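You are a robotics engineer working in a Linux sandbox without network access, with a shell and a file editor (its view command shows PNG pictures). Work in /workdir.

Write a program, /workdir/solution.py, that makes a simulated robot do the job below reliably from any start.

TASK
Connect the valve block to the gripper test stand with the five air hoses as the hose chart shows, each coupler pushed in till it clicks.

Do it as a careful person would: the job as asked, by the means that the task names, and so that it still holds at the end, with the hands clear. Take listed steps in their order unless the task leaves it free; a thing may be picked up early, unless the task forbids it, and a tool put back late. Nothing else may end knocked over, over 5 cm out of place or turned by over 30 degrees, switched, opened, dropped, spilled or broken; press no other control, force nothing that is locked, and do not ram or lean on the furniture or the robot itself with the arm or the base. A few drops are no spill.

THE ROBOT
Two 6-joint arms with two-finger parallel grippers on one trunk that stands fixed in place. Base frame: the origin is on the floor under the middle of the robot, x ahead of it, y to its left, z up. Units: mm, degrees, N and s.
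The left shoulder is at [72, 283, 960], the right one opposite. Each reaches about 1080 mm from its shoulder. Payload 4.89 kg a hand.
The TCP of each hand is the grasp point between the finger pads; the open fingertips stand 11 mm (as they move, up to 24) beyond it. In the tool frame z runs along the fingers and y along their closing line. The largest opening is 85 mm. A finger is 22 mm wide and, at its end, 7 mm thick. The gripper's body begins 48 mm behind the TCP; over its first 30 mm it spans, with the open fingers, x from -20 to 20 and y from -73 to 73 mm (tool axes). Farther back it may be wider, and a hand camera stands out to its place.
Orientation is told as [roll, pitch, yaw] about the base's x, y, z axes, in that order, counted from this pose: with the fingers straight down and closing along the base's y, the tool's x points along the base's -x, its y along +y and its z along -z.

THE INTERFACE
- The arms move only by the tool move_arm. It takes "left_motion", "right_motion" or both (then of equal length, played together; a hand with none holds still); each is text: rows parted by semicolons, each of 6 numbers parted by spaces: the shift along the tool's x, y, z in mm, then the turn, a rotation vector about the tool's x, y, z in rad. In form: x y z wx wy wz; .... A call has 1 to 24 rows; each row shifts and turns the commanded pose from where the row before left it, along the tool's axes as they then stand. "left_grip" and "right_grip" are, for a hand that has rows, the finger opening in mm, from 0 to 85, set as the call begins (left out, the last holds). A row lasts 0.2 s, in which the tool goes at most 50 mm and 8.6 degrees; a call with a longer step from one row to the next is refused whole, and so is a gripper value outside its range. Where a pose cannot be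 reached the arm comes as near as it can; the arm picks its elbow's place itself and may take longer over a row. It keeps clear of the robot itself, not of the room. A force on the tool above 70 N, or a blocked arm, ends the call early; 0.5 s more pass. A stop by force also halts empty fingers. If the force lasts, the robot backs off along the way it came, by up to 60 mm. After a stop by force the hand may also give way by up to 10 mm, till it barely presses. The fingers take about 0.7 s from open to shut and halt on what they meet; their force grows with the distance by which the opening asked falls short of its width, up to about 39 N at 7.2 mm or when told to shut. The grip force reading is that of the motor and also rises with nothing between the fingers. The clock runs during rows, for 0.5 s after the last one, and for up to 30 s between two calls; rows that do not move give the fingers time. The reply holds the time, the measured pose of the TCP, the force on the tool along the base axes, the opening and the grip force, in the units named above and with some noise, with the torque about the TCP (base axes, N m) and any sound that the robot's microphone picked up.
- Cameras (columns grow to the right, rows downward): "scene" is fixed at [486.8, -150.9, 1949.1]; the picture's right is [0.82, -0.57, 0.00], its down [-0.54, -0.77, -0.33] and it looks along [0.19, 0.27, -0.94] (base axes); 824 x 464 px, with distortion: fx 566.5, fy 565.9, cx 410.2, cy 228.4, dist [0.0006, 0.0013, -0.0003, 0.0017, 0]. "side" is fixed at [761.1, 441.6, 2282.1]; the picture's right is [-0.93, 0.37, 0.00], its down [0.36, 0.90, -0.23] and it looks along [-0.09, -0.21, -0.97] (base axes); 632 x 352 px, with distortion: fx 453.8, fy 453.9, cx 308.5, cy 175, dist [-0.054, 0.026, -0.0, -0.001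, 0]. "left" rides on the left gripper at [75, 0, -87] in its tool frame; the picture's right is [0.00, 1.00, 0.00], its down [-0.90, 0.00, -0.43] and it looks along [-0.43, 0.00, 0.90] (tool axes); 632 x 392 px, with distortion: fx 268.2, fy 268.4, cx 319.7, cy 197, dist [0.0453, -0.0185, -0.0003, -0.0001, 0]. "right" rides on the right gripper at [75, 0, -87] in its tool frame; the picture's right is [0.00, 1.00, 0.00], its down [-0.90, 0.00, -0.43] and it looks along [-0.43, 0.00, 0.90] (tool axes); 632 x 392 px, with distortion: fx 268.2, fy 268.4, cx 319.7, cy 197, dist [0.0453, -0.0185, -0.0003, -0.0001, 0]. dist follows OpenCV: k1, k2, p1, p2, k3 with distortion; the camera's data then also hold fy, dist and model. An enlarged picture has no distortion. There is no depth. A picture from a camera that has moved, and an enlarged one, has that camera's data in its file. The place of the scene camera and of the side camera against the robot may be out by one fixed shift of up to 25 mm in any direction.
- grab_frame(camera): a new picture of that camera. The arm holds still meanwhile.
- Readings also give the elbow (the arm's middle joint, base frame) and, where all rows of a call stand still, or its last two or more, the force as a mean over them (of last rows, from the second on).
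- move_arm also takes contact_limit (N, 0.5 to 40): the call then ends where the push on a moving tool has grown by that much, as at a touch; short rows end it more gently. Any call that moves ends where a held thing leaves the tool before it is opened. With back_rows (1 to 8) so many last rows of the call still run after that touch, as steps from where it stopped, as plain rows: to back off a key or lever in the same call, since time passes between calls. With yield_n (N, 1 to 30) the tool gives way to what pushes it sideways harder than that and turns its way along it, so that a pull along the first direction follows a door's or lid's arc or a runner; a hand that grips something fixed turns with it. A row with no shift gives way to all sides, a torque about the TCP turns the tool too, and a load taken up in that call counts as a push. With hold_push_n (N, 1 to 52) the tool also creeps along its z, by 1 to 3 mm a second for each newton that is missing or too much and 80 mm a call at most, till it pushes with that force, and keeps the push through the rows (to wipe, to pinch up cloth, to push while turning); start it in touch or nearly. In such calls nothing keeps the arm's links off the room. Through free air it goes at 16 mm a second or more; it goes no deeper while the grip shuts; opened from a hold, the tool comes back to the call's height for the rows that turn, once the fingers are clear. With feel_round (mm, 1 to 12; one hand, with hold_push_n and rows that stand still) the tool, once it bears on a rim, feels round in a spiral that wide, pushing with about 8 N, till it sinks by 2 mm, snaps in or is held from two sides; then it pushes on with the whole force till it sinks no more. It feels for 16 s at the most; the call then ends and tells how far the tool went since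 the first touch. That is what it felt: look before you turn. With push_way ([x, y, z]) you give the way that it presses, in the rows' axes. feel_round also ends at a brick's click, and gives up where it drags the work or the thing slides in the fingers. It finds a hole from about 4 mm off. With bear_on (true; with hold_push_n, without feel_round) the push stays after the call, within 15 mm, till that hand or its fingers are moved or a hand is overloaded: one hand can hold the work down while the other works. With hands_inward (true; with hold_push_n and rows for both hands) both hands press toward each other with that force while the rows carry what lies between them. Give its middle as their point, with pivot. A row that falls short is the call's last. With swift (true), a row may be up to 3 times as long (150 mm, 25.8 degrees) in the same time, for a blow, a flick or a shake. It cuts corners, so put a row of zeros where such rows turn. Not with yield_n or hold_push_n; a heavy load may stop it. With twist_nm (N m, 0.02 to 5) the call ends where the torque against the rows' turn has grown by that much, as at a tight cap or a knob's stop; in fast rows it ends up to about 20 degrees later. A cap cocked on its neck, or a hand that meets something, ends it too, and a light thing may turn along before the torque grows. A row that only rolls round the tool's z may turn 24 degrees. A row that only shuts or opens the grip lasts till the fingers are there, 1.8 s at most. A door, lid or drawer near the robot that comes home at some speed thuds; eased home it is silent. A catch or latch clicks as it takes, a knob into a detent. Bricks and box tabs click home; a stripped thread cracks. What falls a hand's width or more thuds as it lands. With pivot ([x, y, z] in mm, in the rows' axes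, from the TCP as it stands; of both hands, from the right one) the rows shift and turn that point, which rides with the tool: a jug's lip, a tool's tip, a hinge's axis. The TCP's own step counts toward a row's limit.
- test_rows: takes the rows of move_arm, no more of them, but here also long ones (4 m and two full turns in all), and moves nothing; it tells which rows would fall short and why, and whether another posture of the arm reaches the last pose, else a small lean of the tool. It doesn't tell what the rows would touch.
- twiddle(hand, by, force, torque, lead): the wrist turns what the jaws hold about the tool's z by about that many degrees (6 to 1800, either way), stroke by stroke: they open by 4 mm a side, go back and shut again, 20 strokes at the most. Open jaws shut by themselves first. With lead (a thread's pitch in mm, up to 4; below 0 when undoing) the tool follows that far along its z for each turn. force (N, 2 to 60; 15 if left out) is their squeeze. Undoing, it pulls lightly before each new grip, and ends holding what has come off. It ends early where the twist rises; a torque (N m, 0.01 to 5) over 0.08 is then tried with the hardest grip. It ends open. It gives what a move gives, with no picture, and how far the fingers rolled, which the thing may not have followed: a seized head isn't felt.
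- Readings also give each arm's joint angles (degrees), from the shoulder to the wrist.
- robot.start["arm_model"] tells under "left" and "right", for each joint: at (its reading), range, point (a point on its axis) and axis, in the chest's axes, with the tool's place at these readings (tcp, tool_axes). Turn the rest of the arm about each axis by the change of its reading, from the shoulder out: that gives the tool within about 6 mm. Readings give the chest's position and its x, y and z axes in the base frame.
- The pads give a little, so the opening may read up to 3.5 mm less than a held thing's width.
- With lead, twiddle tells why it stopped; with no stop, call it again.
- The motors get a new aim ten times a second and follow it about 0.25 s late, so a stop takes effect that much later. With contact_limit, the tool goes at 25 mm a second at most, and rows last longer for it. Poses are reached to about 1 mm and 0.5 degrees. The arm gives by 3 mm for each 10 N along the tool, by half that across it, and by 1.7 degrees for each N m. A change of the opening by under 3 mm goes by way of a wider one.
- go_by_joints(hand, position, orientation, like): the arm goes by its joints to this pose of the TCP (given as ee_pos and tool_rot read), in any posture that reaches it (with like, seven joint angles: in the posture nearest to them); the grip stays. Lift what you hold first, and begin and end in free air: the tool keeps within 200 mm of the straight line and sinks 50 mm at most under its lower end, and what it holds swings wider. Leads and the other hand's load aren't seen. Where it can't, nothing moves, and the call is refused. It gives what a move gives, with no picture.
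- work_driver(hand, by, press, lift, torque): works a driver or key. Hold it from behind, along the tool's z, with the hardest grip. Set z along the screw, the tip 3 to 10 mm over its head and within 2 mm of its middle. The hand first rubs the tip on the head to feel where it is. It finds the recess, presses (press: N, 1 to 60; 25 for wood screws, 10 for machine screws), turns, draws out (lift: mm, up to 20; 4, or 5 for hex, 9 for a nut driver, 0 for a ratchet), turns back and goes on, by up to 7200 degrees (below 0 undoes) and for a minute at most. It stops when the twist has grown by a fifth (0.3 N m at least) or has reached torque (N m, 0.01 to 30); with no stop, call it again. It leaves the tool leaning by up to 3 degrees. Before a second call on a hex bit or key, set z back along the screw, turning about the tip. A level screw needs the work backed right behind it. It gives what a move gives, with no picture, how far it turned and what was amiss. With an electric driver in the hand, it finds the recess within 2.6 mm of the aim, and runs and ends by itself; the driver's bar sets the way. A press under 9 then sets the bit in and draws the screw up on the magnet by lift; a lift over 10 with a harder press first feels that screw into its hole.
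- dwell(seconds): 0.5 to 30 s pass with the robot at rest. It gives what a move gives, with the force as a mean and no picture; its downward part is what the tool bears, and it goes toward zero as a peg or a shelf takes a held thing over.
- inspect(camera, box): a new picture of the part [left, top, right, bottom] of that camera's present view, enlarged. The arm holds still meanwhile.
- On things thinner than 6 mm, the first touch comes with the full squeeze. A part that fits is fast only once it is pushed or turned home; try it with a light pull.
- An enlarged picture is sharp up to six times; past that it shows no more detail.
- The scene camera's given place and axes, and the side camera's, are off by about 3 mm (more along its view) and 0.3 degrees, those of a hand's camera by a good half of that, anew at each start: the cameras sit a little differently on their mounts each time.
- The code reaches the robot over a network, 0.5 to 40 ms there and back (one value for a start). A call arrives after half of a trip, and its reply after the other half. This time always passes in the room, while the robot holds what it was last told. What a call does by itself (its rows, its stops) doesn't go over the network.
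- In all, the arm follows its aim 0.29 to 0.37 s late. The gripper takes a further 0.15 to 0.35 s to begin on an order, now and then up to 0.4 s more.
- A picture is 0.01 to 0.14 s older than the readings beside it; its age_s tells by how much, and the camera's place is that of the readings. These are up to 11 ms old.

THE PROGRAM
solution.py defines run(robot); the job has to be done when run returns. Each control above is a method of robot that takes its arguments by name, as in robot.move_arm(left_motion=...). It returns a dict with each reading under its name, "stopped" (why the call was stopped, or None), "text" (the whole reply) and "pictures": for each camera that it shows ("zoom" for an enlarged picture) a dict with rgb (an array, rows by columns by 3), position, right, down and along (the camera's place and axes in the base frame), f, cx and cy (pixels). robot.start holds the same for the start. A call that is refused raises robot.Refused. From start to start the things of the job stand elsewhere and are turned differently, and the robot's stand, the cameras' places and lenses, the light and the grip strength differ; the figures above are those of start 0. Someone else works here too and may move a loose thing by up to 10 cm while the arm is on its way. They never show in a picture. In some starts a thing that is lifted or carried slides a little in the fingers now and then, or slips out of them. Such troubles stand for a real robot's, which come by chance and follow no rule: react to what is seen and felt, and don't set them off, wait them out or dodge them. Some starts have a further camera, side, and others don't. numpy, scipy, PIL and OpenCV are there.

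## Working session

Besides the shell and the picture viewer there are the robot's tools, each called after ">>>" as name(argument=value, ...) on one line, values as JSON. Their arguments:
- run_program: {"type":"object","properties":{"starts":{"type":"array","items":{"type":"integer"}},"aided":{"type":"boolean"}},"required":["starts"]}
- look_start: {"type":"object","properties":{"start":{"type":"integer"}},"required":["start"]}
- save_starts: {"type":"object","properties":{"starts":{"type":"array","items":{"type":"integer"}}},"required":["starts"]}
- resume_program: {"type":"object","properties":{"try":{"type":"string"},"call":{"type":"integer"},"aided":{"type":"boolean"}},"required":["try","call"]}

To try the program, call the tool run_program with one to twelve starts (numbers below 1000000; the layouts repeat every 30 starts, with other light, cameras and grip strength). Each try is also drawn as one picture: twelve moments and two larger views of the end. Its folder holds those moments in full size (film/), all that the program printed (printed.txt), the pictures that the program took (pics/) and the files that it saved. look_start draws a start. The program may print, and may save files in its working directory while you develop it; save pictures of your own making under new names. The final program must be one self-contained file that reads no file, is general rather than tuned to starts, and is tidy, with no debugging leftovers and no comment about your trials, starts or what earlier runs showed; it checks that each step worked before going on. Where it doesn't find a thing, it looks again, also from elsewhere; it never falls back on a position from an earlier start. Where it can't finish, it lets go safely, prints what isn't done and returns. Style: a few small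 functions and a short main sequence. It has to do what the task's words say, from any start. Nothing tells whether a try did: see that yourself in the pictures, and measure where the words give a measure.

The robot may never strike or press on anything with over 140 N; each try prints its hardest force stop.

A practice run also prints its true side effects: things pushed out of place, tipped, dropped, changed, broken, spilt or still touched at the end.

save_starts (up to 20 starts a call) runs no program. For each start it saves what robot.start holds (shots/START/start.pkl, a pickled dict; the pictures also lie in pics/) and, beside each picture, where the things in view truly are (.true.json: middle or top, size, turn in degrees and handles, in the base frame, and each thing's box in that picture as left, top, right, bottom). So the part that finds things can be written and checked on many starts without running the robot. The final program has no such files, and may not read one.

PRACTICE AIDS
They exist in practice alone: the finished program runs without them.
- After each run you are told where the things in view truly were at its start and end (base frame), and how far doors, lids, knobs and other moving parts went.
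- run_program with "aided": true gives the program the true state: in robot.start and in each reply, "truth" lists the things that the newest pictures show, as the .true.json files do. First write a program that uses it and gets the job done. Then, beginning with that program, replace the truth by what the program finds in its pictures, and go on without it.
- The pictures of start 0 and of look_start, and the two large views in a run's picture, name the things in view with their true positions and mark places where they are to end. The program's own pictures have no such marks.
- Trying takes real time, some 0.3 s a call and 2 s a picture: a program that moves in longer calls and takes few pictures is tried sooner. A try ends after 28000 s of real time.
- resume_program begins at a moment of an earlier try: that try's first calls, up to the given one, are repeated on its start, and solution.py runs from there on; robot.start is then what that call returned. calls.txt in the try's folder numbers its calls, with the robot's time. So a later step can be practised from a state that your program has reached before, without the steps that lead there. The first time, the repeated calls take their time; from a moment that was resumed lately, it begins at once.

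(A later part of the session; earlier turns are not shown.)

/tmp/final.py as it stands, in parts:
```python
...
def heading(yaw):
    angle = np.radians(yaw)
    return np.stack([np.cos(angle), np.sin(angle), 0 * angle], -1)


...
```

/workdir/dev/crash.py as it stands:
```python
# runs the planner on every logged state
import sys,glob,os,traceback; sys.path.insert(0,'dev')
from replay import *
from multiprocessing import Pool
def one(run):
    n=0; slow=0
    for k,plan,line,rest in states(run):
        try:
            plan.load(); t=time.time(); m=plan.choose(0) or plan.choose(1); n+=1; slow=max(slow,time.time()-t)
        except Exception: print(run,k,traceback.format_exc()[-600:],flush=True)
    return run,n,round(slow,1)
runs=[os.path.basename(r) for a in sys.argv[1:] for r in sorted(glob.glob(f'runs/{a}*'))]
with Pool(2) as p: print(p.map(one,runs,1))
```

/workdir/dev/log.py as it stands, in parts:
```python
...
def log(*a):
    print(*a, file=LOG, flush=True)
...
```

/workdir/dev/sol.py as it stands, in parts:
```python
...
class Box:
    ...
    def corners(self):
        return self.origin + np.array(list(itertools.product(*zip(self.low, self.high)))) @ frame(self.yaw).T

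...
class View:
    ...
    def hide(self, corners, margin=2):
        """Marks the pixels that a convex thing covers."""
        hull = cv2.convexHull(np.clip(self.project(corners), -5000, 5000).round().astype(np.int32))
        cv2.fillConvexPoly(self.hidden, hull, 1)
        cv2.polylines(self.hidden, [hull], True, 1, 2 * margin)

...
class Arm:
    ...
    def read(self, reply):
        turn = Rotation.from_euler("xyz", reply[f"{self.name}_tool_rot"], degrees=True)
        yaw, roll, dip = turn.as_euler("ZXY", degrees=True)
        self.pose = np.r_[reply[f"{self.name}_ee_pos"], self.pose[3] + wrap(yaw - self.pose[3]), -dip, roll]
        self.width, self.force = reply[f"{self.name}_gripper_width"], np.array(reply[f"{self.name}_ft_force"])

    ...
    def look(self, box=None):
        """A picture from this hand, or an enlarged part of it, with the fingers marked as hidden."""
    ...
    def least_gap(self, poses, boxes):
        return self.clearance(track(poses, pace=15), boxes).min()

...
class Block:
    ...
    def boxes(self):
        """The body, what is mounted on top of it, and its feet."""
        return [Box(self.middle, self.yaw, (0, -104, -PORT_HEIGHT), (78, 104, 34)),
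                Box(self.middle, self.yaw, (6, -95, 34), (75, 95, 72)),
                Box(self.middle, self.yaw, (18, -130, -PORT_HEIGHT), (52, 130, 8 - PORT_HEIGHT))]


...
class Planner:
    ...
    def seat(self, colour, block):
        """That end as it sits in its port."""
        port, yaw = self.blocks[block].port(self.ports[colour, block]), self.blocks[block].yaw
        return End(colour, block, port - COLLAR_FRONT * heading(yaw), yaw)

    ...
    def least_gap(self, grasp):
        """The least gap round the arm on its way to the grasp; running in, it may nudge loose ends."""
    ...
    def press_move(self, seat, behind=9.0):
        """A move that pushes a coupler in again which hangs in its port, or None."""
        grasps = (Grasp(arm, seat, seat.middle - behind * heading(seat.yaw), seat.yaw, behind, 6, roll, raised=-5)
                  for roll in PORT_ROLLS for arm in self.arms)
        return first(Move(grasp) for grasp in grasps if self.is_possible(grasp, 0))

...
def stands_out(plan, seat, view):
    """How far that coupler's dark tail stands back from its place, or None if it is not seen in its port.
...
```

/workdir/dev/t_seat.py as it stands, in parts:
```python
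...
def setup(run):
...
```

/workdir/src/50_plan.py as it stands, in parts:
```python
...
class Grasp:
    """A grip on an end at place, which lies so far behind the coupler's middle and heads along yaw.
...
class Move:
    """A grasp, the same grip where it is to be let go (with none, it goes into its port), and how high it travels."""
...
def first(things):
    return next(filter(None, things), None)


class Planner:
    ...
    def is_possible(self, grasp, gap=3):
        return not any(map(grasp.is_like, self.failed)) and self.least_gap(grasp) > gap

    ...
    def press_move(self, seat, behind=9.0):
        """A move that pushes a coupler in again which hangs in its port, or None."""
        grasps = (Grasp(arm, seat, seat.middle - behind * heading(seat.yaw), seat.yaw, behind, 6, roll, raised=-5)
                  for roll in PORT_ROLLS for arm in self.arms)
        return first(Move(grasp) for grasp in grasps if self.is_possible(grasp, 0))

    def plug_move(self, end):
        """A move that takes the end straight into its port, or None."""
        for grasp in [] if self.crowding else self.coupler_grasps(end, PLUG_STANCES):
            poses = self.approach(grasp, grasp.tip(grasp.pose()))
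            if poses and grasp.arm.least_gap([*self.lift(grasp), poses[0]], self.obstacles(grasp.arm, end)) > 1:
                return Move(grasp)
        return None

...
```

```bash
cd /workdir; cat > dev/t_press.py <<'E'
import sys,glob,os,re,pickle; sys.path.insert(0,'dev')
from replay import *
from multiprocessing import Pool
def one(run):
    L=open(f'runs/{run}/log.txt').read().split('\n'); plan=setup(run); out=[]; pic=None; views={}
    for l in L:
        m=re.match(r'  \[\d+\] picture (\d+)',l)
        if m: pic=int(m[1])
        if l.startswith('   seated'):
            key=eval(re.search(r"\(.*?\)",l)[0]); seat=plan.seat(*key)
            if pic not in views: views[pic]=look(plan,run,pic); views[pic].hide(plan.blocks[key[1]].boxes()[0].corners())
            out.append((key,stands_out(plan,seat,views[pic])))
    plan.plugged=set(plan.ports); plan.ends=[]
    mv={k:plan.press_move(plan.seat(*k)) for k in sorted(plan.ports)}
    return run,[(k[0]+str(k[1]),b if b is None else float(b)) for k,b in out if b is None or b>1],' '.join('-' if m is None else m.grasp.arm.name[0]+str(m.grasp.roll)+':%d'%plan.least_gap(m.grasp) for m in mv.values())
if __name__=='__main__':
  runs=[os.path.basename(r) for a in sys.argv[1:] for r in sorted(glob.glob(f'runs/{a}*'))]
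  with Pool(2) as p:
    for r in p.map(one,runs,1): print(int(r[-3:])%30,*r)
E
python dev/t_press.py 022 023 024 029 030 031 | sort -n
```

```text
Traceback (most recent call last):
  File "/workdir/dev/t_press.py", line 19, in <module>
    for r in p.map(one,runs,1): print(int(r[-3:])%30,*r)
                                      ~~~^^^^^^^^
TypeError: int() argument must be a string, a bytes-like object or a real number, not 'tuple'
```

```bash
cd /workdir; sed -i 's/int(r\[-3:\])/int(r[0][-3:])/' dev/t_press.py; python dev/t_press.py 022 023 024 029 030 031 | sort -n
```

```text
0 022_start150 [] l0:4 r0:5 l0:4 l0:5 l0:4 r0:5 l0:4 r0:5 l0:4 r0:4
0 031_start420 [] l0:4 r0:4 l0:5 l0:4 l0:4 r0:4 l0:4 r0:4 l0:4 r0:4
1 023_start151 [] l0:4 l0:3 l0:4 l0:4 l0:4 r0:4 l0:4 l0:4 l0:4 r0:4
1 031_start421 [] l0:4 l0:2 l0:4 l0:5 l0:4 r0:5 l0:4 l0:4 l0:4 r0:5
2 023_start152 [] l0:4 l0:4 l0:4 l0:4 l0:4 l0:0 l0:4 l0:4 l0:4 l0:4
2 031_start422 [] l0:4 l0:4 l0:4 l0:5 l0:4 l0:0 l0:4 l0:5 l0:4 l0:5
3 023_start153 [] l0:4 r0:4 l0:4 l0:4 l0:4 r0:4 l0:4 r0:4 l0:4 r0:4
3 031_start423 [] l0:4 r0:4 l0:4 l0:4 l0:4 r0:4 l0:4 r0:4 l0:4 r0:4
4 023_start154 [] l0:4 r0:4 l0:4 l0:5 l0:4 r0:4 l0:4 r0:4 l0:4 r0:4
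4 031_start424 [] l0:5 r0:4 l0:4 l0:5 l0:4 r0:4 l0:4 r0:5 l0:5 r0:5
5 023_start155 [] l0:4 r0:4 l0:4 l0:4 l0:4 r0:4 l0:4 r0:4 l0:5 r0:4
5 031_start425 [('black1', 1.25)] l0:4 r0:5 l0:4 l0:4 l0:4 r0:4 l0:4 r0:5 l0:4 r0:4
6 023_start156 [] l0:4 l0:4 l0:4 l0:4 l0:4 l0:0 l0:4 l0:4 l0:4 l0:4
6 031_start426 [] l0:4 l0:5 l0:4 l0:4 l0:4 r0:4 l0:4 l0:4 l0:4 l0:4
7 023_start157 [] l0:4 l0:4 l0:4 l0:4 l0:4 r0:4 l0:4 l0:4 l0:4 l0:4
7 031_start427 [] l0:4 l0:4 l0:4 l0:4 l0:4 r0:4 l0:4 l0:4 l0:4 l0:4
8 022_start158 [] l0:4 r0:4 l0:5 l0:4 l0:4 r0:4 l0:4 r0:4 l0:4 r0:4
8 031_start428 [] l0:4 r0:4 l0:4 l0:4 l0:4 r0:5 l0:5 r0:4 l0:4 r0:5
9 022_start159 [] l0:4 r0:4 l0:4 l0:4 l0:4 r0:5 l0:4 r0:4 l0:4 r0:5
9 029_start219 [] l0:4 r0:4 l0:4 l0:4 l0:4 r0:4 l0:4 r0:4 l0:4 r0:4
9 030_start249 [] l0:4 r0:4 l0:4 l0:4 l0:4 r0:4 l0:4 r0:4 l0:4 r0:4
9 030_start279 [('black0', 1.25)] l0:4 r0:4 l0:4 l0:4 l0:4 r0:4 l0:4 r0:4 l0:4 r0:4
9 031_start429 [('black0', 2.5), ('black1', None), ('black0', 2.5)] l0:4 r0:5 l0:4 l0:5 l0:4 r0:5 l0:5 r0:5 l0:4 r0:5
10 022_start160 [] l0:4 l0:4 l0:4 l0:4 l0:4 r0:4 l0:4 l0:4 l0:4 r0:4
10 031_start430 [] l0:4 l0:4 l0:4 l0:4 l0:4 r0:4 l0:4 l0:4 l0:4 r0:4
11 023_start161 [('black1', 2.25)] l0:4 l0:4 l0:4 l0:4 l0:4 r0:5 l0:4 l0:4 l0:4 l0:5
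11 024_start191 [] l0:4 l0:4 l0:4 l0:4 l0:4 r0:4 l0:4 l0:4 l0:4 l0:4
11 029_start221 [] l0:4 l0:4 l0:4 l0:5 l0:4 r0:4 l0:4 l0:4 l0:4 l0:5
11 031_start431 [] l0:5 l0:4 l0:4 l0:4 l0:4 r0:4 l0:4 l0:4 l0:4 l0:4
12 023_start162 [('black1', 1.25)] l0:4 r0:4 l0:4 l0:4 l0:4 r0:4 l0:4 r0:4 l0:4 r0:4
13 023_start163 [('yellow1', 1.5)] l0:4 l0:2 l0:4 l0:4 l0:4 r0:4 l0:4 l0:5 l0:4 r0:4
13 024_start193 [] l0:4 l0:2 l0:4 l0:4 l0:4 r0:4 l0:4 l0:4 l0:4 r0:4
14 022_start164 [] l0:4 r0:4 l0:4 l0:5 l0:4 r0:4 l0:4 r0:4 l0:4 r0:4
14 029_start224 [] l0:4 r0:4 l0:4 l0:4 l0:4 r0:4 l0:4 r0:4 l0:4 r0:4
14 030_start254 [] l0:4 r0:5 l0:5 l0:5 l0:4 r0:4 l0:4 r0:5 l0:4 r0:5
15 022_start165 [] l0:4 r0:4 l0:4 l0:4 l0:4 r0:4 l0:4 r0:4 l0:4 r0:4
15 030_start225 [] l0:4 r0:4 l0:4 l0:4 l0:4 r0:4 l0:4 r0:4 l0:4 r0:4
16 023_start166 [('black0', 1.25)] l0:5 l0:4 l0:4 l0:4 l0:4 r0:4 l0:4 l0:4 l0:4 r0:4
16 024_start196 [] l0:4 l0:4 l0:4 l0:4 l0:4 r0:4 l0:4 l0:4 l0:4 r0:4
17 023_start167 [] l0:4 l0:5 l0:4 l0:5 l0:4 l0:4 l0:4 l0:5 l0:4 l0:5
17 024_start197 [] l0:4 l0:5 l0:4 l0:4 l0:4 l0:4 l0:4 l0:4 l0:4 l0:5
18 024_start168 [] l0:4 l0:4 l0:4 l0:4 l0:4 l0:0 l0:4 l0:4 l0:4 l0:4
19 024_start169 [] l0:5 l0:4 l0:4 l0:4 l0:4 l0:4 l0:4 l0:4 l0:4 l0:4
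19 029_start229 [] l0:5 l0:4 l0:4 l0:4 l0:4 l0:4 l0:4 l0:4 l0:4 l0:4
20 022_start170 [] l0:5 r0:4 l0:4 l0:4 l0:5 r0:4 l0:4 r0:4 l0:5 r0:4
20 024_start200 [] l0:4 r0:4 l0:4 l0:4 l0:4 r0:4 l0:4 r0:4 l0:4 r0:4
20 030_start230 [('black1', None), ('red1', 1.25)] l0:4 r0:4 l0:4 l0:4 l0:4 r0:4 l0:4 r0:4 l0:4 r0:4
21 024_start171 [] l0:4 l0:4 l0:4 l0:4 l0:4 r0:4 l0:4 l0:4 l0:4 r0:5
21 029_start231 [] l0:4 l0:4 l0:5 l0:5 l0:4 r0:4 l0:4 l0:4 l0:4 r0:4
21 029_start261 [] l0:4 l0:4 l0:4 l0:4 l0:4 r0:4 l0:4 l0:4 l0:4 r0:4
21 029_start291 [] l0:4 l0:5 l0:4 l0:5 l0:4 r0:5 l0:4 l0:5 l0:4 r0:5
21 029_start321 [] l0:4 l0:4 l0:4 l0:4 l0:4 r0:4 l0:4 l0:4 l0:4 r0:4
21 030_start351 [] l0:4 l0:4 l0:4 l0:4 l0:4 r0:4 l0:4 l0:4 l0:4 r0:4
21 030_start381 [] l0:4 l0:5 l0:4 l0:4 l0:4 r0:4 l0:4 l0:4 l0:4 r0:4
21 030_start411 [] l0:4 l0:4 l0:4 l0:4 l0:4 r0:4 l0:4 l0:4 l0:4 r0:4
22 022_start172 [] l0:4 r0:4 l0:4 l0:5 l0:4 r0:4 l0:4 r0:5 l0:4 r0:4
22 029_start232 [('red0', None), ('red1', 2.5), ('black1', 1.25), ('red1', 2.75), ('black1', 1.25)] l0:4 r0:4 l0:5 l0:4 l0:4 r0:4 l0:5 r0:4 l0:4 r0:4
22 030_start262 [('green0', 1.75), ('green1', 1.25)] l0:4 r0:4 l0:4 l0:4 l0:4 r0:4 l0:4 r0:4 l0:4 r0:4
22 030_start292 [('black1', 2.25)] l0:4 r0:4 l0:4 l0:4 l0:4 r0:4 l0:5 r0:4 l0:4 r0:4
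23 024_start173 [] l0:4 r0:4 l0:4 l0:4 l0:4 r0:4 l0:4 r0:4 l0:4 r0:4
23 030_start233 [] l0:4 r0:4 l0:5 l0:4 l0:5 r0:4 l0:4 r0:4 l0:5 r0:4
24 022_start174 [] l0:4 r0:5 l0:4 l0:5 l0:4 r0:4 l0:4 r0:4 l0:4 r0:5
24 024_start204 [] l0:4 r0:4 l0:5 l0:5 l0:4 r0:4 l0:4 r0:5 l0:4 r0:4
25 022_start175 [('green1', 1.5), ('black1', 2.25)] l0:4 l0:1 l0:4 l0:4 l0:4 r0:4 l0:4 l0:5 l0:4 r0:5
26 022_start176 [] l0:4 r0:4 l0:4 l0:4 l0:4 r0:4 l0:4 r0:5 l0:4 r0:4
26 029_start206 [] l0:4 r0:5 l0:4 l0:5 l0:4 r0:4 l0:4 r0:5 l0:4 r0:4
26 029_start236 [] l0:4 r0:4 l0:4 l0:4 l0:4 r0:4 l0:4 r0:4 l0:4 r0:4
27 024_start177 [('black1', 1.25)] l0:4 r0:4 l0:4 l0:5 l0:4 r0:4 l0:4 r0:4 l0:4 r0:5
28 024_start178 [('black1', 1.25)] l0:4 l0:4 l0:4 l0:5 l0:4 r0:4 l0:4 l0:5 l0:4 l0:4
28 030_start238 [] l0:4 l0:5 l0:4 l0:4 l0:4 r0:5 l0:4 l0:4 l0:4 l0:5
29 022_start179 [] l0:4 l0:4 l0:4 l0:5 l0:4 l0:5 l0:4 l0:4 l0:4 l0:5
29 029_start209 [] l0:4 l0:4 l0:4 l0:5 l0:4 l0:4 l0:4 l0:5 l0:4 l0:5
```

```bash
cd /workdir; python - <<'E'
p='src/50_plan.py'; s=open(p).read()
old=s[s.index("        grasps = (Grasp(arm, seat, seat.middle"):s.index("    def plug_move")]
new='''        grasps = [Grasp(arm, seat, seat.middle - behind * heading(seat.yaw), seat.yaw, behind, 6, roll, raised=-5)
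                  for roll in PORT_ROLLS for arm in self.arms]
        return first(Move(grasp) for gap in (3, 0) for grasp in grasps if self.is_possible(grasp, gap))

'''
s=s.replace(old,new); open(p,'w').write(s)
E
./mk.sh; python dev/t_press.py 023_start152 023_start156 024_start168 022_start175 031_start421; ./build.sh /tmp/final.py; python dev/crash.py 031 | tail -15; cp -r src /tmp/src_033
```

```text
2 023_start152 [] l0:4 l0:4 l0:4 l0:4 l0:4 r0:4 l0:4 l0:4 l0:4 l0:4
6 023_start156 [] l0:4 l0:4 l0:4 l0:4 l0:4 r0:5 l0:4 l0:4 l0:4 l0:4
18 024_start168 [] l0:4 l0:4 l0:4 l0:4 l0:4 r0:4 l0:4 l0:4 l0:4 l0:4
25 022_start175 [('green1', 1.5), ('black1', 2.25)] l0:4 r0:5 l0:4 l0:4 l0:4 r0:4 l0:4 l0:5 l0:4 r0:5
1 031_start421 [] l0:4 r0:5 l0:4 l0:5 l0:4 r0:5 l0:4 l0:4 l0:4 r0:5
1452 lines
[('031_start420', 20, 4.7), ('031_start421', 18, 3.1), ('031_start422', 14, 0.5), ('031_start423', 14, 0.5), ('031_start424', 13, 0.6), ('031_start425', 14, 0.8), ('031_start426', 16, 4.3), ('031_start427', 13, 1.8), ('031_start428', 16, 2.1), ('031_start429', 15, 4.6), ('031_start430', 14, 3.6), ('031_start431', 15, 0.6)]
```

>>> run_program(starts=[432,433,434,435,436,437,438,439,440,441,442,443])

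```text
start 432: the program ran to its end; ended at 817 s after 348 calls; force stops 0; side effects: none; picture: runs/033_start432/film.png
truly, at the start (base frame, mm): green air hose middle [696.0, 348.0, 863.0]; green coupler middle [825.0, 379.0, 866.0], turned -92.0 degrees; green coupler middle [822.0, 307.0, 866.0], turned -92.0 degrees; red air hose middle [636.0, 213.0, 865.0]; red coupler middle [755.0, 276.0, 866.0], turned -77.0 degrees; red coupler middle [767.0, 205.0, 866.0], turned -80.0 degrees; black air hose middle [646.0, 159.0, 863.0]; black coupler middle [775.0, 128.0, 866.0], turned -118.0 degrees; black coupler middle [740.0, 65.0, 866.0], turned -119.0 degrees; blue air hose middle [637.0, -102.0, 863.0]; blue coupler middle [760.0, -35.0, 866.0], turned -71.0 degrees; blue coupler middle [761.0, -108.0, 866.0], turned -78.0 degrees; yellow air hose middle [683.0, -209.0, 863.0]; yellow coupler middle [816.0, -193.0, 866.0], turned -98.0 degrees; yellow coupler middle [804.0, -266.0, 866.0], turned -101.0 degrees
truly, at the end (base frame, mm): green air hose middle [730.0, 16.0, 892.0]; green coupler middle [832.0, 170.0, 910.0], turned -90.0 degrees; green coupler middle [832.0, -140.0, 910.0], turned -90.0 degrees; red air hose middle [731.0, 135.0, 887.0]; red coupler middle [832.0, 290.0, 910.0], turned -90.0 degrees; red coupler middle [832.0, -20.0, 910.0], turned -90.0 degrees; black air hose middle [712.0, 37.0, 883.0]; black coupler middle [832.0, 130.0, 910.0], turned -90.0 degrees; black coupler middle [832.0, -60.0, 910.0], turned -90.0 degrees; blue air hose middle [716.0, 133.0, 885.0]; blue coupler middle [832.0, 250.0, 910.0], turned -90.0 degrees; blue coupler middle [832.0, 20.0, 910.0], turned -90.0 degrees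; yellow air hose middle [729.0, 52.0, 892.0]; yellow coupler middle [832.0, 210.0, 910.0], turned -90.0 degrees; yellow coupler middle [832.0, -100.0, 910.0], turned -90.0 degrees
All five hoses are connected as the chart shows.

start 433: the program ran to its end; ended at 869 s after 376 calls; force stops 0; side effects: none; picture: runs/033_start433/film.png
truly, at the start (base frame, mm): green air hose middle [755.0, 510.0, 863.0]; green coupler middle [888.0, 502.0, 866.0], turned -109.0 degrees; green coupler middle [864.0, 434.0, 866.0], turned -109.0 degrees; red air hose middle [621.0, 290.0, 863.0]; red coupler middle [754.0, 282.0, 866.0], turned -109.0 degrees; red coupler middle [731.0, 214.0, 866.0], turned -109.0 degrees; black air hose middle [651.0, 183.0, 863.0]; black coupler middle [792.0, 152.0, 866.0], turned -109.0 degrees; black coupler middle [739.0, 98.0, 866.0], turned -119.0 degrees; blue air hose middle [647.0, 59.0, 863.0]; blue coupler middle [777.0, 28.0, 866.0], turned -110.0 degrees; blue coupler middle [740.0, -32.0, 866.0], turned -122.0 degrees; yellow air hose middle [679.0, -106.0, 863.0]; yellow coupler middle [812.0, -115.0, 866.0], turned -110.0 degrees; yellow coupler middle [788.0, -183.0, 866.0], turned -110.0 degrees
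truly, at the end (base frame, mm): green air hose middle [735.0, 79.0, 887.0]; green coupler middle [832.0, 220.0, 910.0], turned -89.0 degrees; green coupler middle [832.0, -90.0, 910.0], turned -91.0 degrees; red air hose middle [733.0, 182.0, 885.0]; red coupler middle [832.0, 340.0, 910.0], turned -89.0 degrees; red coupler middle [832.0, 30.0, 910.0], turned -90.0 degrees; black air hose middle [726.0, 106.0, 897.0]; black coupler middle [832.0, 180.0, 910.0], turned -90.0 degrees; black coupler middle [832.0, -10.0, 910.0], turned -90.0 degrees; blue air hose middle [735.0, 157.0, 901.0]; blue coupler middle [832.0, 300.0, 911.0], turned -88.0 degrees; blue coupler middle [832.0, 70.0, 910.0], turned -90.0 degrees; yellow air hose middle [732.0, 109.0, 886.0]; yellow coupler middle [832.0, 260.0, 910.0], turned -89.0 degrees; yellow coupler middle [832.0, -50.0, 910.0], turned -91.0 degrees
All five hoses are connected as the chart shows.

start 434: the program ran to its end; ended at 1820 s after 778 calls; force stops 0; side effects: none; picture: runs/033_start434/film.png
truly, at the start (base frame, mm): green air hose middle [744.0, 387.0, 863.0]; green coupler middle [864.0, 444.0, 866.0], turned -80.0 degrees; green coupler middle [876.0, 373.0, 866.0], turned -80.0 degrees; red air hose middle [642.0, 176.0, 864.0]; red coupler middle [765.0, 223.0, 866.0], turned -84.0 degrees; red coupler middle [773.0, 152.0, 866.0], turned -84.0 degrees; black air hose middle [597.0, 131.0, 863.0]; black coupler middle [725.0, 98.0, 866.0], turned -120.0 degrees; black coupler middle [690.0, 35.0, 866.0], turned -119.0 degrees; blue air hose middle [675.0, -57.0, 863.0]; blue coupler middle [789.0, 12.0, 866.0], turned -74.0 degrees; blue coupler middle [808.0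, -57.0, 866.0], turned -74.0 degrees; yellow air hose middle [562.0, -180.0, 863.0]; yellow coupler middle [693.0, -201.0, 866.0], turned -115.0 degrees; yellow coupler middle [663.0, -267.0, 866.0], turned -115.0 degrees; beige lamp supply middle [740.0, -480.0, 1015.0], turned -90.0 degrees
truly, at the end (base frame, mm): green air hose middle [744.0, 387.0, 863.0]; green coupler middle [864.0, 444.0, 866.0], turned -80.0 degrees; green coupler middle [876.0, 373.0, 866.0], turned -80.0 degrees; red air hose middle [679.0, 189.0, 882.0]; red coupler middle [832.0, 290.0, 910.0], turned -90.0 degrees; red coupler middle [665.0, 47.0, 867.0], turned -151.0 degrees; black air hose middle [719.0, 69.0, 883.0]; black coupler middle [831.0, 130.0, 910.0], turned -90.0 degrees; black coupler middle [830.0, -59.0, 910.0], turned -93.0 degrees; blue air hose middle [718.0, 122.0, 884.0]; blue coupler middle [832.0, 250.0, 910.0], turned -89.0 degrees; blue coupler middle [831.0, 20.0, 909.0], turned -91.0 degrees; yellow air hose middle [532.0, -140.0, 862.0]; yellow coupler middle [589.0, 43.0, 866.0], turned -21.0 degrees; yellow coupler middle [663.0, -267.0, 866.0], turned -115.0 degrees
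Stopped, as too many moves went wrong.  Not plugged home: green at the valve block, green at the test stand, red at the test stand, yellow at the valve block, yellow at the test stand.

start 435: the program ran to its end; ended at 1052 s after 453 calls; force stops 0; side effects: none; picture: runs/033_start435/film.png
truly, at the start (base frame, mm): green air hose middle [757.0, 370.0, 863.0]; green coupler middle [852.0, 461.0, 866.0], turned -63.0 degrees; green coupler middle [884.0, 397.0, 866.0], turned -63.0 degrees; red air hose middle [662.0, 343.0, 863.0]; red coupler middle [794.0, 359.0, 866.0], turned -99.0 degrees; red coupler middle [783.0, 288.0, 866.0], turned -99.0 degrees; black air hose middle [600.0, 48.0, 863.0]; black coupler middle [704.0, 131.0, 866.0], turned -67.0 degrees; black coupler middle [732.0, 65.0, 866.0], turned -67.0 degrees; blue air hose middle [602.0, -172.0, 863.0]; blue coupler middle [682.0, -67.0, 866.0], turned -53.0 degrees; blue coupler middle [725.0, -124.0, 866.0], turned -53.0 degrees; yellow air hose middle [756.0, -257.0, 863.0]; yellow coupler middle [889.0, -244.0, 866.0], turned -100.0 degrees; yellow coupler middle [876.0, -315.0, 866.0], turned -100.0 degrees
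truly, at the end (base frame, mm): green air hose middle [752.0, 21.0, 907.0]; green coupler middle [832.0, 170.0, 910.0], turned -90.0 degrees; green coupler middle [832.0, -140.0, 910.0], turned -92.0 degrees; red air hose middle [754.0, 106.0, 896.0]; red coupler middle [832.0, 290.0, 910.0], turned -89.0 degrees; red coupler middle [832.0, -20.0, 910.0], turned -90.0 degrees; black air hose middle [713.0, 35.0, 882.0]; black coupler middle [832.0, 130.0, 910.0], turned -90.0 degrees; black coupler middle [832.0, -60.0, 910.0], turned -90.0 degrees; blue air hose middle [752.0, 85.0, 898.0]; blue coupler middle [832.0, 250.0, 910.0], turned -90.0 degrees; blue coupler middle [832.0, 20.0, 910.0], turned -90.0 degrees; yellow air hose middle [731.0, 55.0, 888.0]; yellow coupler middle [832.0, 210.0, 910.0], turned -90.0 degrees; yellow coupler middle [832.0, -100.0, 910.0], turned -90.0 degrees
All five hoses are connected as the chart shows.

start 436: the program ran to its end; ended at 1084 s after 483 calls; force stops 0; side effects: none; picture: runs/033_start436/film.png
truly, at the start (base frame, mm): green air hose middle [463.0, 230.0, 860.0]; green coupler middle [573.0, 304.0, 866.0], turned -71.0 degrees; green coupler middle [596.0, 236.0, 866.0], turned -74.0 degrees; red air hose middle [590.0, 173.0, 863.0]; red coupler middle [712.0, 225.0, 866.0], turned -82.0 degrees; red coupler middle [722.0, 154.0, 866.0], turned -82.0 degrees; black air hose middle [557.0, 44.0, 863.0]; black coupler middle [671.0, 113.0, 866.0], turned -74.0 degrees; black coupler middle [690.0, 43.0, 866.0], turned -74.0 degrees; blue air hose middle [521.0, -73.0, 863.0]; blue coupler middle [636.0, -32.0, 866.0], turned -90.0 degrees; blue coupler middle [661.0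, -100.0, 866.0], turned -92.0 degrees; yellow air hose middle [623.0, -295.0, 863.0]; yellow coupler middle [747.0, -247.0, 866.0], turned -85.0 degrees; yellow coupler middle [754.0, -319.0, 866.0], turned -85.0 degrees
truly, at the end (base frame, mm): green air hose middle [680.0, 16.0, 891.0]; green coupler middle [782.0, 170.0, 910.0], turned -90.0 degrees; green coupler middle [782.0, -140.0, 910.0], turned -90.0 degrees; red air hose middle [682.0, 135.0, 886.0]; red coupler middle [782.0, 290.0, 910.0], turned -90.0 degrees; red coupler middle [782.0, -20.0, 910.0], turned -90.0 degrees; black air hose middle [663.0, 39.0, 881.0]; black coupler middle [782.0, 130.0, 909.0], turned -90.0 degrees; black coupler middle [782.0, -60.0, 910.0], turned -90.0 degrees; blue air hose middle [666.0, 135.0, 884.0]; blue coupler middle [782.0, 250.0, 910.0], turned -90.0 degrees; blue coupler middle [782.0, 20.0, 910.0], turned -90.0 degrees; yellow air hose middle [680.0, 58.0, 890.0]; yellow coupler middle [782.0, 210.0, 910.0], turned -90.0 degrees; yellow coupler middle [782.0, -100.0, 910.0], turned -90.0 degrees; beige lamp supply middle [690.0, -480.0, 1015.0], turned -90.0 degrees
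All five hoses are connected as the chart shows.

start 437: the program ran to its end; ended at 904 s after 404 calls; force stops 0; side effects: none; picture: runs/033_start437/film.png
truly, at the start (base frame, mm): green air hose middle [576.0, 294.0, 863.0]; green coupler middle [655.0, 401.0, 866.0], turned -52.0 degrees; green coupler middle [699.0, 344.0, 866.0], turned -52.0 degrees; red air hose middle [515.0, 147.0, 863.0]; red coupler middle [610.0, 240.0, 866.0], turned -61.0 degrees; red coupler middle [644.0, 177.0, 866.0], turned -61.0 degrees; black air hose middle [599.0, 2.0, 863.0]; black coupler middle [686.0, 102.0, 866.0], turned -58.0 degrees; black coupler middle [725.0, 42.0, 866.0], turned -58.0 degrees; blue air hose middle [539.0, -56.0, 864.0]; blue coupler middle [669.0, -30.0, 866.0], turned -91.0 degrees; blue coupler middle [665.0, -102.0, 866.0], turned -96.0 degrees; yellow air hose middle [521.0, -229.0, 863.0]; yellow coupler middle [624.0, -146.0, 866.0], turned -67.0 degrees; yellow coupler middle [653.0, -212.0, 866.0], turned -67.0 degrees; beige lamp supply middle [640.0, -480.0, 1015.0], turned -90.0 degrees
truly, at the end (base frame, mm): green air hose middle [630.0, 16.0, 891.0]; green coupler middle [732.0, 170.0, 910.0], turned -90.0 degrees; green coupler middle [732.0, -140.0, 910.0], turned -90.0 degrees; red air hose middle [632.0, 134.0, 886.0]; red coupler middle [732.0, 290.0, 910.0], turned -89.0 degrees; red coupler middle [732.0, -20.0, 910.0], turned -90.0 degrees; black air hose middle [614.0, 45.0, 881.0]; black coupler middle [732.0, 130.0, 910.0], turned -90.0 degrees; black coupler middle [732.0, -60.0, 910.0], turned -90.0 degrees; blue air hose middle [616.0, 134.0, 884.0]; blue coupler middle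 [732.0, 250.0, 910.0], turned -90.0 degrees; blue coupler middle [732.0, 20.0, 910.0], turned -90.0 degrees; yellow air hose middle [630.0, 54.0, 891.0]; yellow coupler middle [732.0, 210.0, 910.0], turned -90.0 degrees; yellow coupler middle [731.0, -100.0, 910.0], turned -90.0 degrees; beige lamp supply middle [640.0, -480.0, 1015.0], turned -90.0 degrees
All five hoses are connected as the chart shows.

start 438: the program ran to its end; ended at 859 s after 370 calls; force stops 0; side effects: none; picture: runs/033_start438/film.png
truly, at the start (base frame, mm): green air hose middle [609.0, 495.0, 863.0]; green coupler middle [741.0, 511.0, 866.0], turned -99.0 degrees; green coupler middle [730.0, 439.0, 866.0], turned -99.0 degrees; red air hose middle [599.0, 385.0, 863.0]; red coupler middle [729.0, 357.0, 866.0], turned -118.0 degrees; red coupler middle [696.0, 293.0, 866.0], turned -118.0 degrees; black air hose middle [535.0, 160.0, 863.0]; black coupler middle [664.0, 195.0, 866.0], turned -91.0 degrees; black coupler middle [663.0, 123.0, 866.0], turned -91.0 degrees; blue air hose middle [535.0, -36.0, 863.0]; blue coupler middle [630.0, 58.0, 866.0], turned -61.0 degrees; blue coupler middle [665.0, -5.0, 866.0], turned -61.0 degrees; yellow air hose middle [624.0, -258.0, 863.0]; yellow coupler middle [742.0, -197.0, 866.0], turned -78.0 degrees; yellow coupler middle [757.0, -267.0, 866.0], turned -78.0 degrees
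truly, at the end (base frame, mm): green air hose middle [680.0, 66.0, 890.0]; green coupler middle [782.0, 220.0, 910.0], turned -90.0 degrees; green coupler middle [781.0, -90.0, 909.0], turned -88.0 degrees; red air hose middle [681.0, 184.0, 887.0]; red coupler middle [782.0, 340.0, 910.0], turned -90.0 degrees; red coupler middle [782.0, 30.0, 910.0], turned -90.0 degrees; black air hose middle [663.0, 92.0, 881.0]; black coupler middle [782.0, 180.0, 910.0], turned -90.0 degrees; black coupler middle [782.0, -10.0, 910.0], turned -90.0 degrees; blue air hose middle [666.0, 184.0, 884.0]; blue coupler middle [782.0, 300.0, 910.0], turned -90.0 degrees; blue coupler middle [782.0, 70.0, 910.0], turned -90.0 degrees; yellow air hose middle [680.0, 105.0, 891.0]; yellow coupler middle [782.0, 260.0, 910.0], turned -90.0 degrees; yellow coupler middle [782.0, -50.0, 910.0], turned -90.0 degrees
All five hoses are connected as the chart shows.

start 439: the program ran to its end; ended at 747 s after 326 calls; force stops 0; side effects: none; picture: runs/033_start439/film.png
truly, at the start (base frame, mm): green air hose middle [673.0, 595.0, 859.0]; green coupler middle [798.0, 550.0, 866.0], turned -126.0 degrees; green coupler middle [756.0, 491.0, 866.0], turned -126.0 degrees; red air hose middle [526.0, 246.0, 863.0]; red coupler middle [615.0, 344.0, 866.0], turned -58.0 degrees; red coupler middle [653.0, 283.0, 866.0], turned -58.0 degrees; black air hose middle [517.0, 106.0, 864.0]; black coupler middle [633.0, 176.0, 866.0], turned -72.0 degrees; black coupler middle [647.0, 109.0, 866.0], turned -74.0 degrees; blue air hose middle [486.0, 30.0, 863.0]; blue coupler middle [612.0, 54.0, 866.0], turned -95.0 degrees; blue coupler middle [615.0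, -10.0, 866.0], turned -93.0 degrees; yellow air hose middle [668.0, -129.0, 863.0]; yellow coupler middle [798.0, -159.0, 866.0], turned -119.0 degrees; yellow coupler middle [763.0, -222.0, 866.0], turned -119.0 degrees; beige lamp supply middle [640.0, -380.0, 1015.0], turned -90.0 degrees
truly, at the end (base frame, mm): green air hose middle [630.0, 117.0, 891.0]; green coupler middle [732.0, 270.0, 910.0], turned -90.0 degrees; green coupler middle [731.0, -40.0, 909.0], turned -90.0 degrees; red air hose middle [631.0, 235.0, 888.0]; red coupler middle [732.0, 390.0, 910.0], turned -90.0 degrees; red coupler middle [732.0, 80.0, 910.0], turned -90.0 degrees; black air hose middle [622.0, 161.0, 884.0]; black coupler middle [732.0, 230.0, 910.0], turned -90.0 degrees; black coupler middle [732.0, 40.0, 910.0], turned -91.0 degrees; blue air hose middle [619.0, 220.0, 886.0]; blue coupler middle [732.0, 350.0, 910.0], turned -89.0 degrees; blue coupler middle [732.0, 120.0, 910.0], turned -90.0 degrees; yellow air hose middle [630.0, 154.0, 890.0]; yellow coupler middle [732.0, 310.0, 910.0], turned -90.0 degrees; yellow coupler middle [732.0, 0.0, 910.0], turned -90.0 degrees; beige lamp supply middle [640.0, -380.0, 1015.0], turned -90.0 degrees
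All five hoses are connected as the chart shows.

start 440: the program ran to its end; ended at 1337 s after 581 calls; force stops 0; side effects: none; picture: runs/033_start440/film.png
truly, at the start (base frame, mm): green air hose middle [700.0, 313.0, 864.0]; green coupler middle [791.0, 409.0, 866.0], turned -58.0 degrees; green coupler middle [828.0, 348.0, 866.0], turned -63.0 degrees; red air hose middle [663.0, 226.0, 863.0]; red coupler middle [793.0, 261.0, 866.0], turned -91.0 degrees; red coupler middle [790.0, 192.0, 866.0], turned -87.0 degrees; black air hose middle [594.0, 148.0, 864.0]; black coupler middle [707.0, 220.0, 866.0], turned -75.0 degrees; black coupler middle [727.0, 148.0, 866.0], turned -74.0 degrees; blue air hose middle [640.0, -28.0, 863.0]; blue coupler middle [772.0, -12.0, 866.0], turned -99.0 degrees; blue coupler middle [761.0, -83.0, 866.0], turned -99.0 degrees; yellow air hose middle [606.0, -257.0, 863.0]; yellow coupler middle [724.0, -195.0, 866.0], turned -78.0 degrees; yellow coupler middle [739.0, -266.0, 866.0], turned -78.0 degrees
truly, at the end (base frame, mm): green air hose middle [730.0, 15.0, 891.0]; green coupler middle [832.0, 170.0, 909.0], turned -91.0 degrees; green coupler middle [832.0, -140.0, 910.0], turned -91.0 degrees; red air hose middle [731.0, 138.0, 886.0]; red coupler middle [832.0, 290.0, 910.0], turned -90.0 degrees; red coupler middle [832.0, -20.0, 910.0], turned -91.0 degrees; black air hose middle [714.0, 49.0, 881.0]; black coupler middle [831.0, 130.0, 909.0], turned -89.0 degrees; black coupler middle [832.0, -60.0, 909.0], turned -90.0 degrees; blue air hose middle [716.0, 133.0, 885.0]; blue coupler middle [832.0, 250.0, 910.0], turned -90.0 degrees; blue coupler middle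 [832.0, 20.0, 910.0], turned -90.0 degrees; yellow air hose middle [730.0, 54.0, 890.0]; yellow coupler middle [832.0, 210.0, 910.0], turned -89.0 degrees; yellow coupler middle [832.0, -100.0, 910.0], turned -90.0 degrees
All five hoses are connected as the chart shows.

start 441: the program ran to its end; ended at 832 s after 377 calls; force stops 0; side effects: none; picture: runs/033_start441/film.png
truly, at the start (base frame, mm): green air hose middle [600.0, 340.0, 863.0]; green coupler middle [690.0, 438.0, 866.0], turned -58.0 degrees; green coupler middle [728.0, 376.0, 866.0], turned -58.0 degrees; red air hose middle [541.0, 197.0, 863.0]; red coupler middle [671.0, 227.0, 866.0], turned -93.0 degrees; red coupler middle [668.0, 156.0, 866.0], turned -93.0 degrees; black air hose middle [557.0, 36.0, 863.0]; black coupler middle [689.0, 70.0, 866.0], turned -90.0 degrees; black coupler middle [679.0, 10.0, 866.0], turned -83.0 degrees; blue air hose middle [580.0, -48.0, 864.0]; blue coupler middle [711.0, -68.0, 866.0], turned -114.0 degrees; blue coupler middle [682.0, -133.0, 866.0], turned -116.0 degrees; yellow air hose middle [559.0, -272.0, 863.0]; yellow coupler middle [685.0, -230.0, 866.0], turned -87.0 degrees; yellow coupler middle [689.0, -302.0, 866.0], turned -87.0 degrees
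truly, at the end (base frame, mm): green air hose middle [684.0, 30.0, 892.0]; green coupler middle [782.0, 170.0, 910.0], turned -90.0 degrees; green coupler middle [782.0, -140.0, 910.0], turned -91.0 degrees; red air hose middle [684.0, 138.0, 884.0]; red coupler middle [782.0, 290.0, 910.0], turned -90.0 degrees; red coupler middle [782.0, -20.0, 910.0], turned -90.0 degrees; black air hose middle [701.0, 78.0, 892.0]; black coupler middle [782.0, 130.0, 910.0], turned -90.0 degrees; black coupler middle [781.0, -59.0, 909.0], turned -93.0 degrees; blue air hose middle [685.0, 103.0, 899.0]; blue coupler middle [782.0, 250.0, 909.0], turned -90.0 degrees; blue coupler middle [781.0, 20.0, 910.0], turned -90.0 degrees; yellow air hose middle [681.0, 53.0, 887.0]; yellow coupler middle [782.0, 210.0, 910.0], turned -90.0 degrees; yellow coupler middle [782.0, -100.0, 910.0], turned -90.0 degrees; beige lamp supply middle [690.0, -480.0, 1015.0], turned -90.0 degrees
All five hoses are connected as the chart shows.

start 442: the program ran to its end; ended at 1431 s after 654 calls; force stops 0; side effects: none; picture: runs/033_start442/film.png
truly, at the start (base frame, mm): green air hose middle [667.0, 349.0, 864.0]; green coupler middle [772.0, 425.0, 866.0], turned -70.0 degrees; green coupler middle [802.0, 360.0, 866.0], turned -69.0 degrees; red air hose middle [613.0, 272.0, 863.0]; red coupler middle [744.0, 254.0, 866.0], turned -109.0 degrees; red coupler middle [718.0, 188.0, 866.0], turned -117.0 degrees; black air hose middle [601.0, 75.0, 863.0]; black coupler middle [733.0, 88.0, 866.0], turned -100.0 degrees; black coupler middle [721.0, 19.0, 866.0], turned -98.0 degrees; blue air hose middle [669.0, -40.0, 863.0]; blue coupler middle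 [789.0, 18.0, 866.0], turned -76.0 degrees; blue coupler middle [801.0, -52.0, 866.0], turned -80.0 degrees; yellow air hose middle [597.0, -269.0, 863.0]; yellow coupler middle [707.0, -194.0, 866.0], turned -71.0 degrees; yellow coupler middle [730.0, -262.0, 866.0], turned -71.0 degrees
truly, at the end (base frame, mm): green air hose middle [730.0, 14.0, 893.0]; green coupler middle [832.0, 170.0, 910.0], turned -89.0 degrees; green coupler middle [832.0, -140.0, 910.0], turned -90.0 degrees; red air hose middle [732.0, 129.0, 887.0]; red coupler middle [832.0, 290.0, 909.0], turned -90.0 degrees; red coupler middle [832.0, -20.0, 910.0], turned -91.0 degrees; black air hose middle [712.0, 40.0, 882.0]; black coupler middle [832.0, 130.0, 910.0], turned -90.0 degrees; black coupler middle [831.0, -60.0, 909.0], turned -91.0 degrees; blue air hose middle [716.0, 135.0, 884.0]; blue coupler middle [832.0, 250.0, 910.0], turned -90.0 degrees; blue coupler middle [832.0, 20.0, 910.0], turned -91.0 degrees; yellow air hose middle [730.0, 53.0, 891.0]; yellow coupler middle [832.0, 210.0, 910.0], turned -90.0 degrees; yellow coupler middle [832.0, -100.0, 910.0], turned -91.0 degrees
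All five hoses are connected as the chart shows.

start 443: the program ran to its end; ended at 1061 s after 460 calls; force stops 0; side effects: none; picture: runs/033_start443/film.png
truly, at the start (base frame, mm): green air hose middle [623.0, 354.0, 864.0]; green coupler middle [750.0, 395.0, 866.0], turned -87.0 degrees; green coupler middle [752.0, 323.0, 866.0], turned -89.0 degrees; red air hose middle [653.0, 256.0, 864.0]; red coupler middle [784.0, 270.0, 866.0], turned -96.0 degrees; red coupler middle [774.0, 198.0, 866.0], turned -100.0 degrees; black air hose middle [564.0, 145.0, 863.0]; black coupler middle [697.0, 139.0, 866.0], turned -108.0 degrees; black coupler middle [675.0, 71.0, 866.0], turned -108.0 degrees; blue air hose middle [680.0, -20.0, 863.0]; blue coupler middle [782.0, 64.0, 866.0], turned -66.0 degrees; blue coupler middle [812.0, -1.0, 866.0], turned -66.0 degrees; yellow air hose middle [649.0, -144.0, 863.0]; yellow coupler middle [783.0, -162.0, 866.0], turned -115.0 degrees; yellow coupler middle [752.0, -227.0, 866.0], turned -115.0 degrees
truly, at the end (base frame, mm): green air hose middle [730.0, 17.0, 889.0]; green coupler middle [832.0, 170.0, 910.0], turned -90.0 degrees; green coupler middle [832.0, -140.0, 910.0], turned -91.0 degrees; red air hose middle [733.0, 133.0, 888.0]; red coupler middle [832.0, 289.0, 910.0], turned -88.0 degrees; red coupler middle [832.0, -20.0, 910.0], turned -91.0 degrees; black air hose middle [717.0, 19.0, 881.0]; black coupler middle [832.0, 130.0, 910.0], turned -90.0 degrees; black coupler middle [832.0, -60.0, 910.0], turned -90.0 degrees; blue air hose middle [719.0, 126.0, 882.0]; blue coupler middle [832.0, 250.0, 910.0], turned -90.0 degrees; blue coupler middle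 [832.0, 20.0, 910.0], turned -90.0 degrees; yellow air hose middle [732.0, 55.0, 886.0]; yellow coupler middle [832.0, 210.0, 910.0], turned -89.0 degrees; yellow coupler middle [832.0, -100.0, 910.0], turned -91.0 degrees
All five hoses are connected as the chart shows.
```

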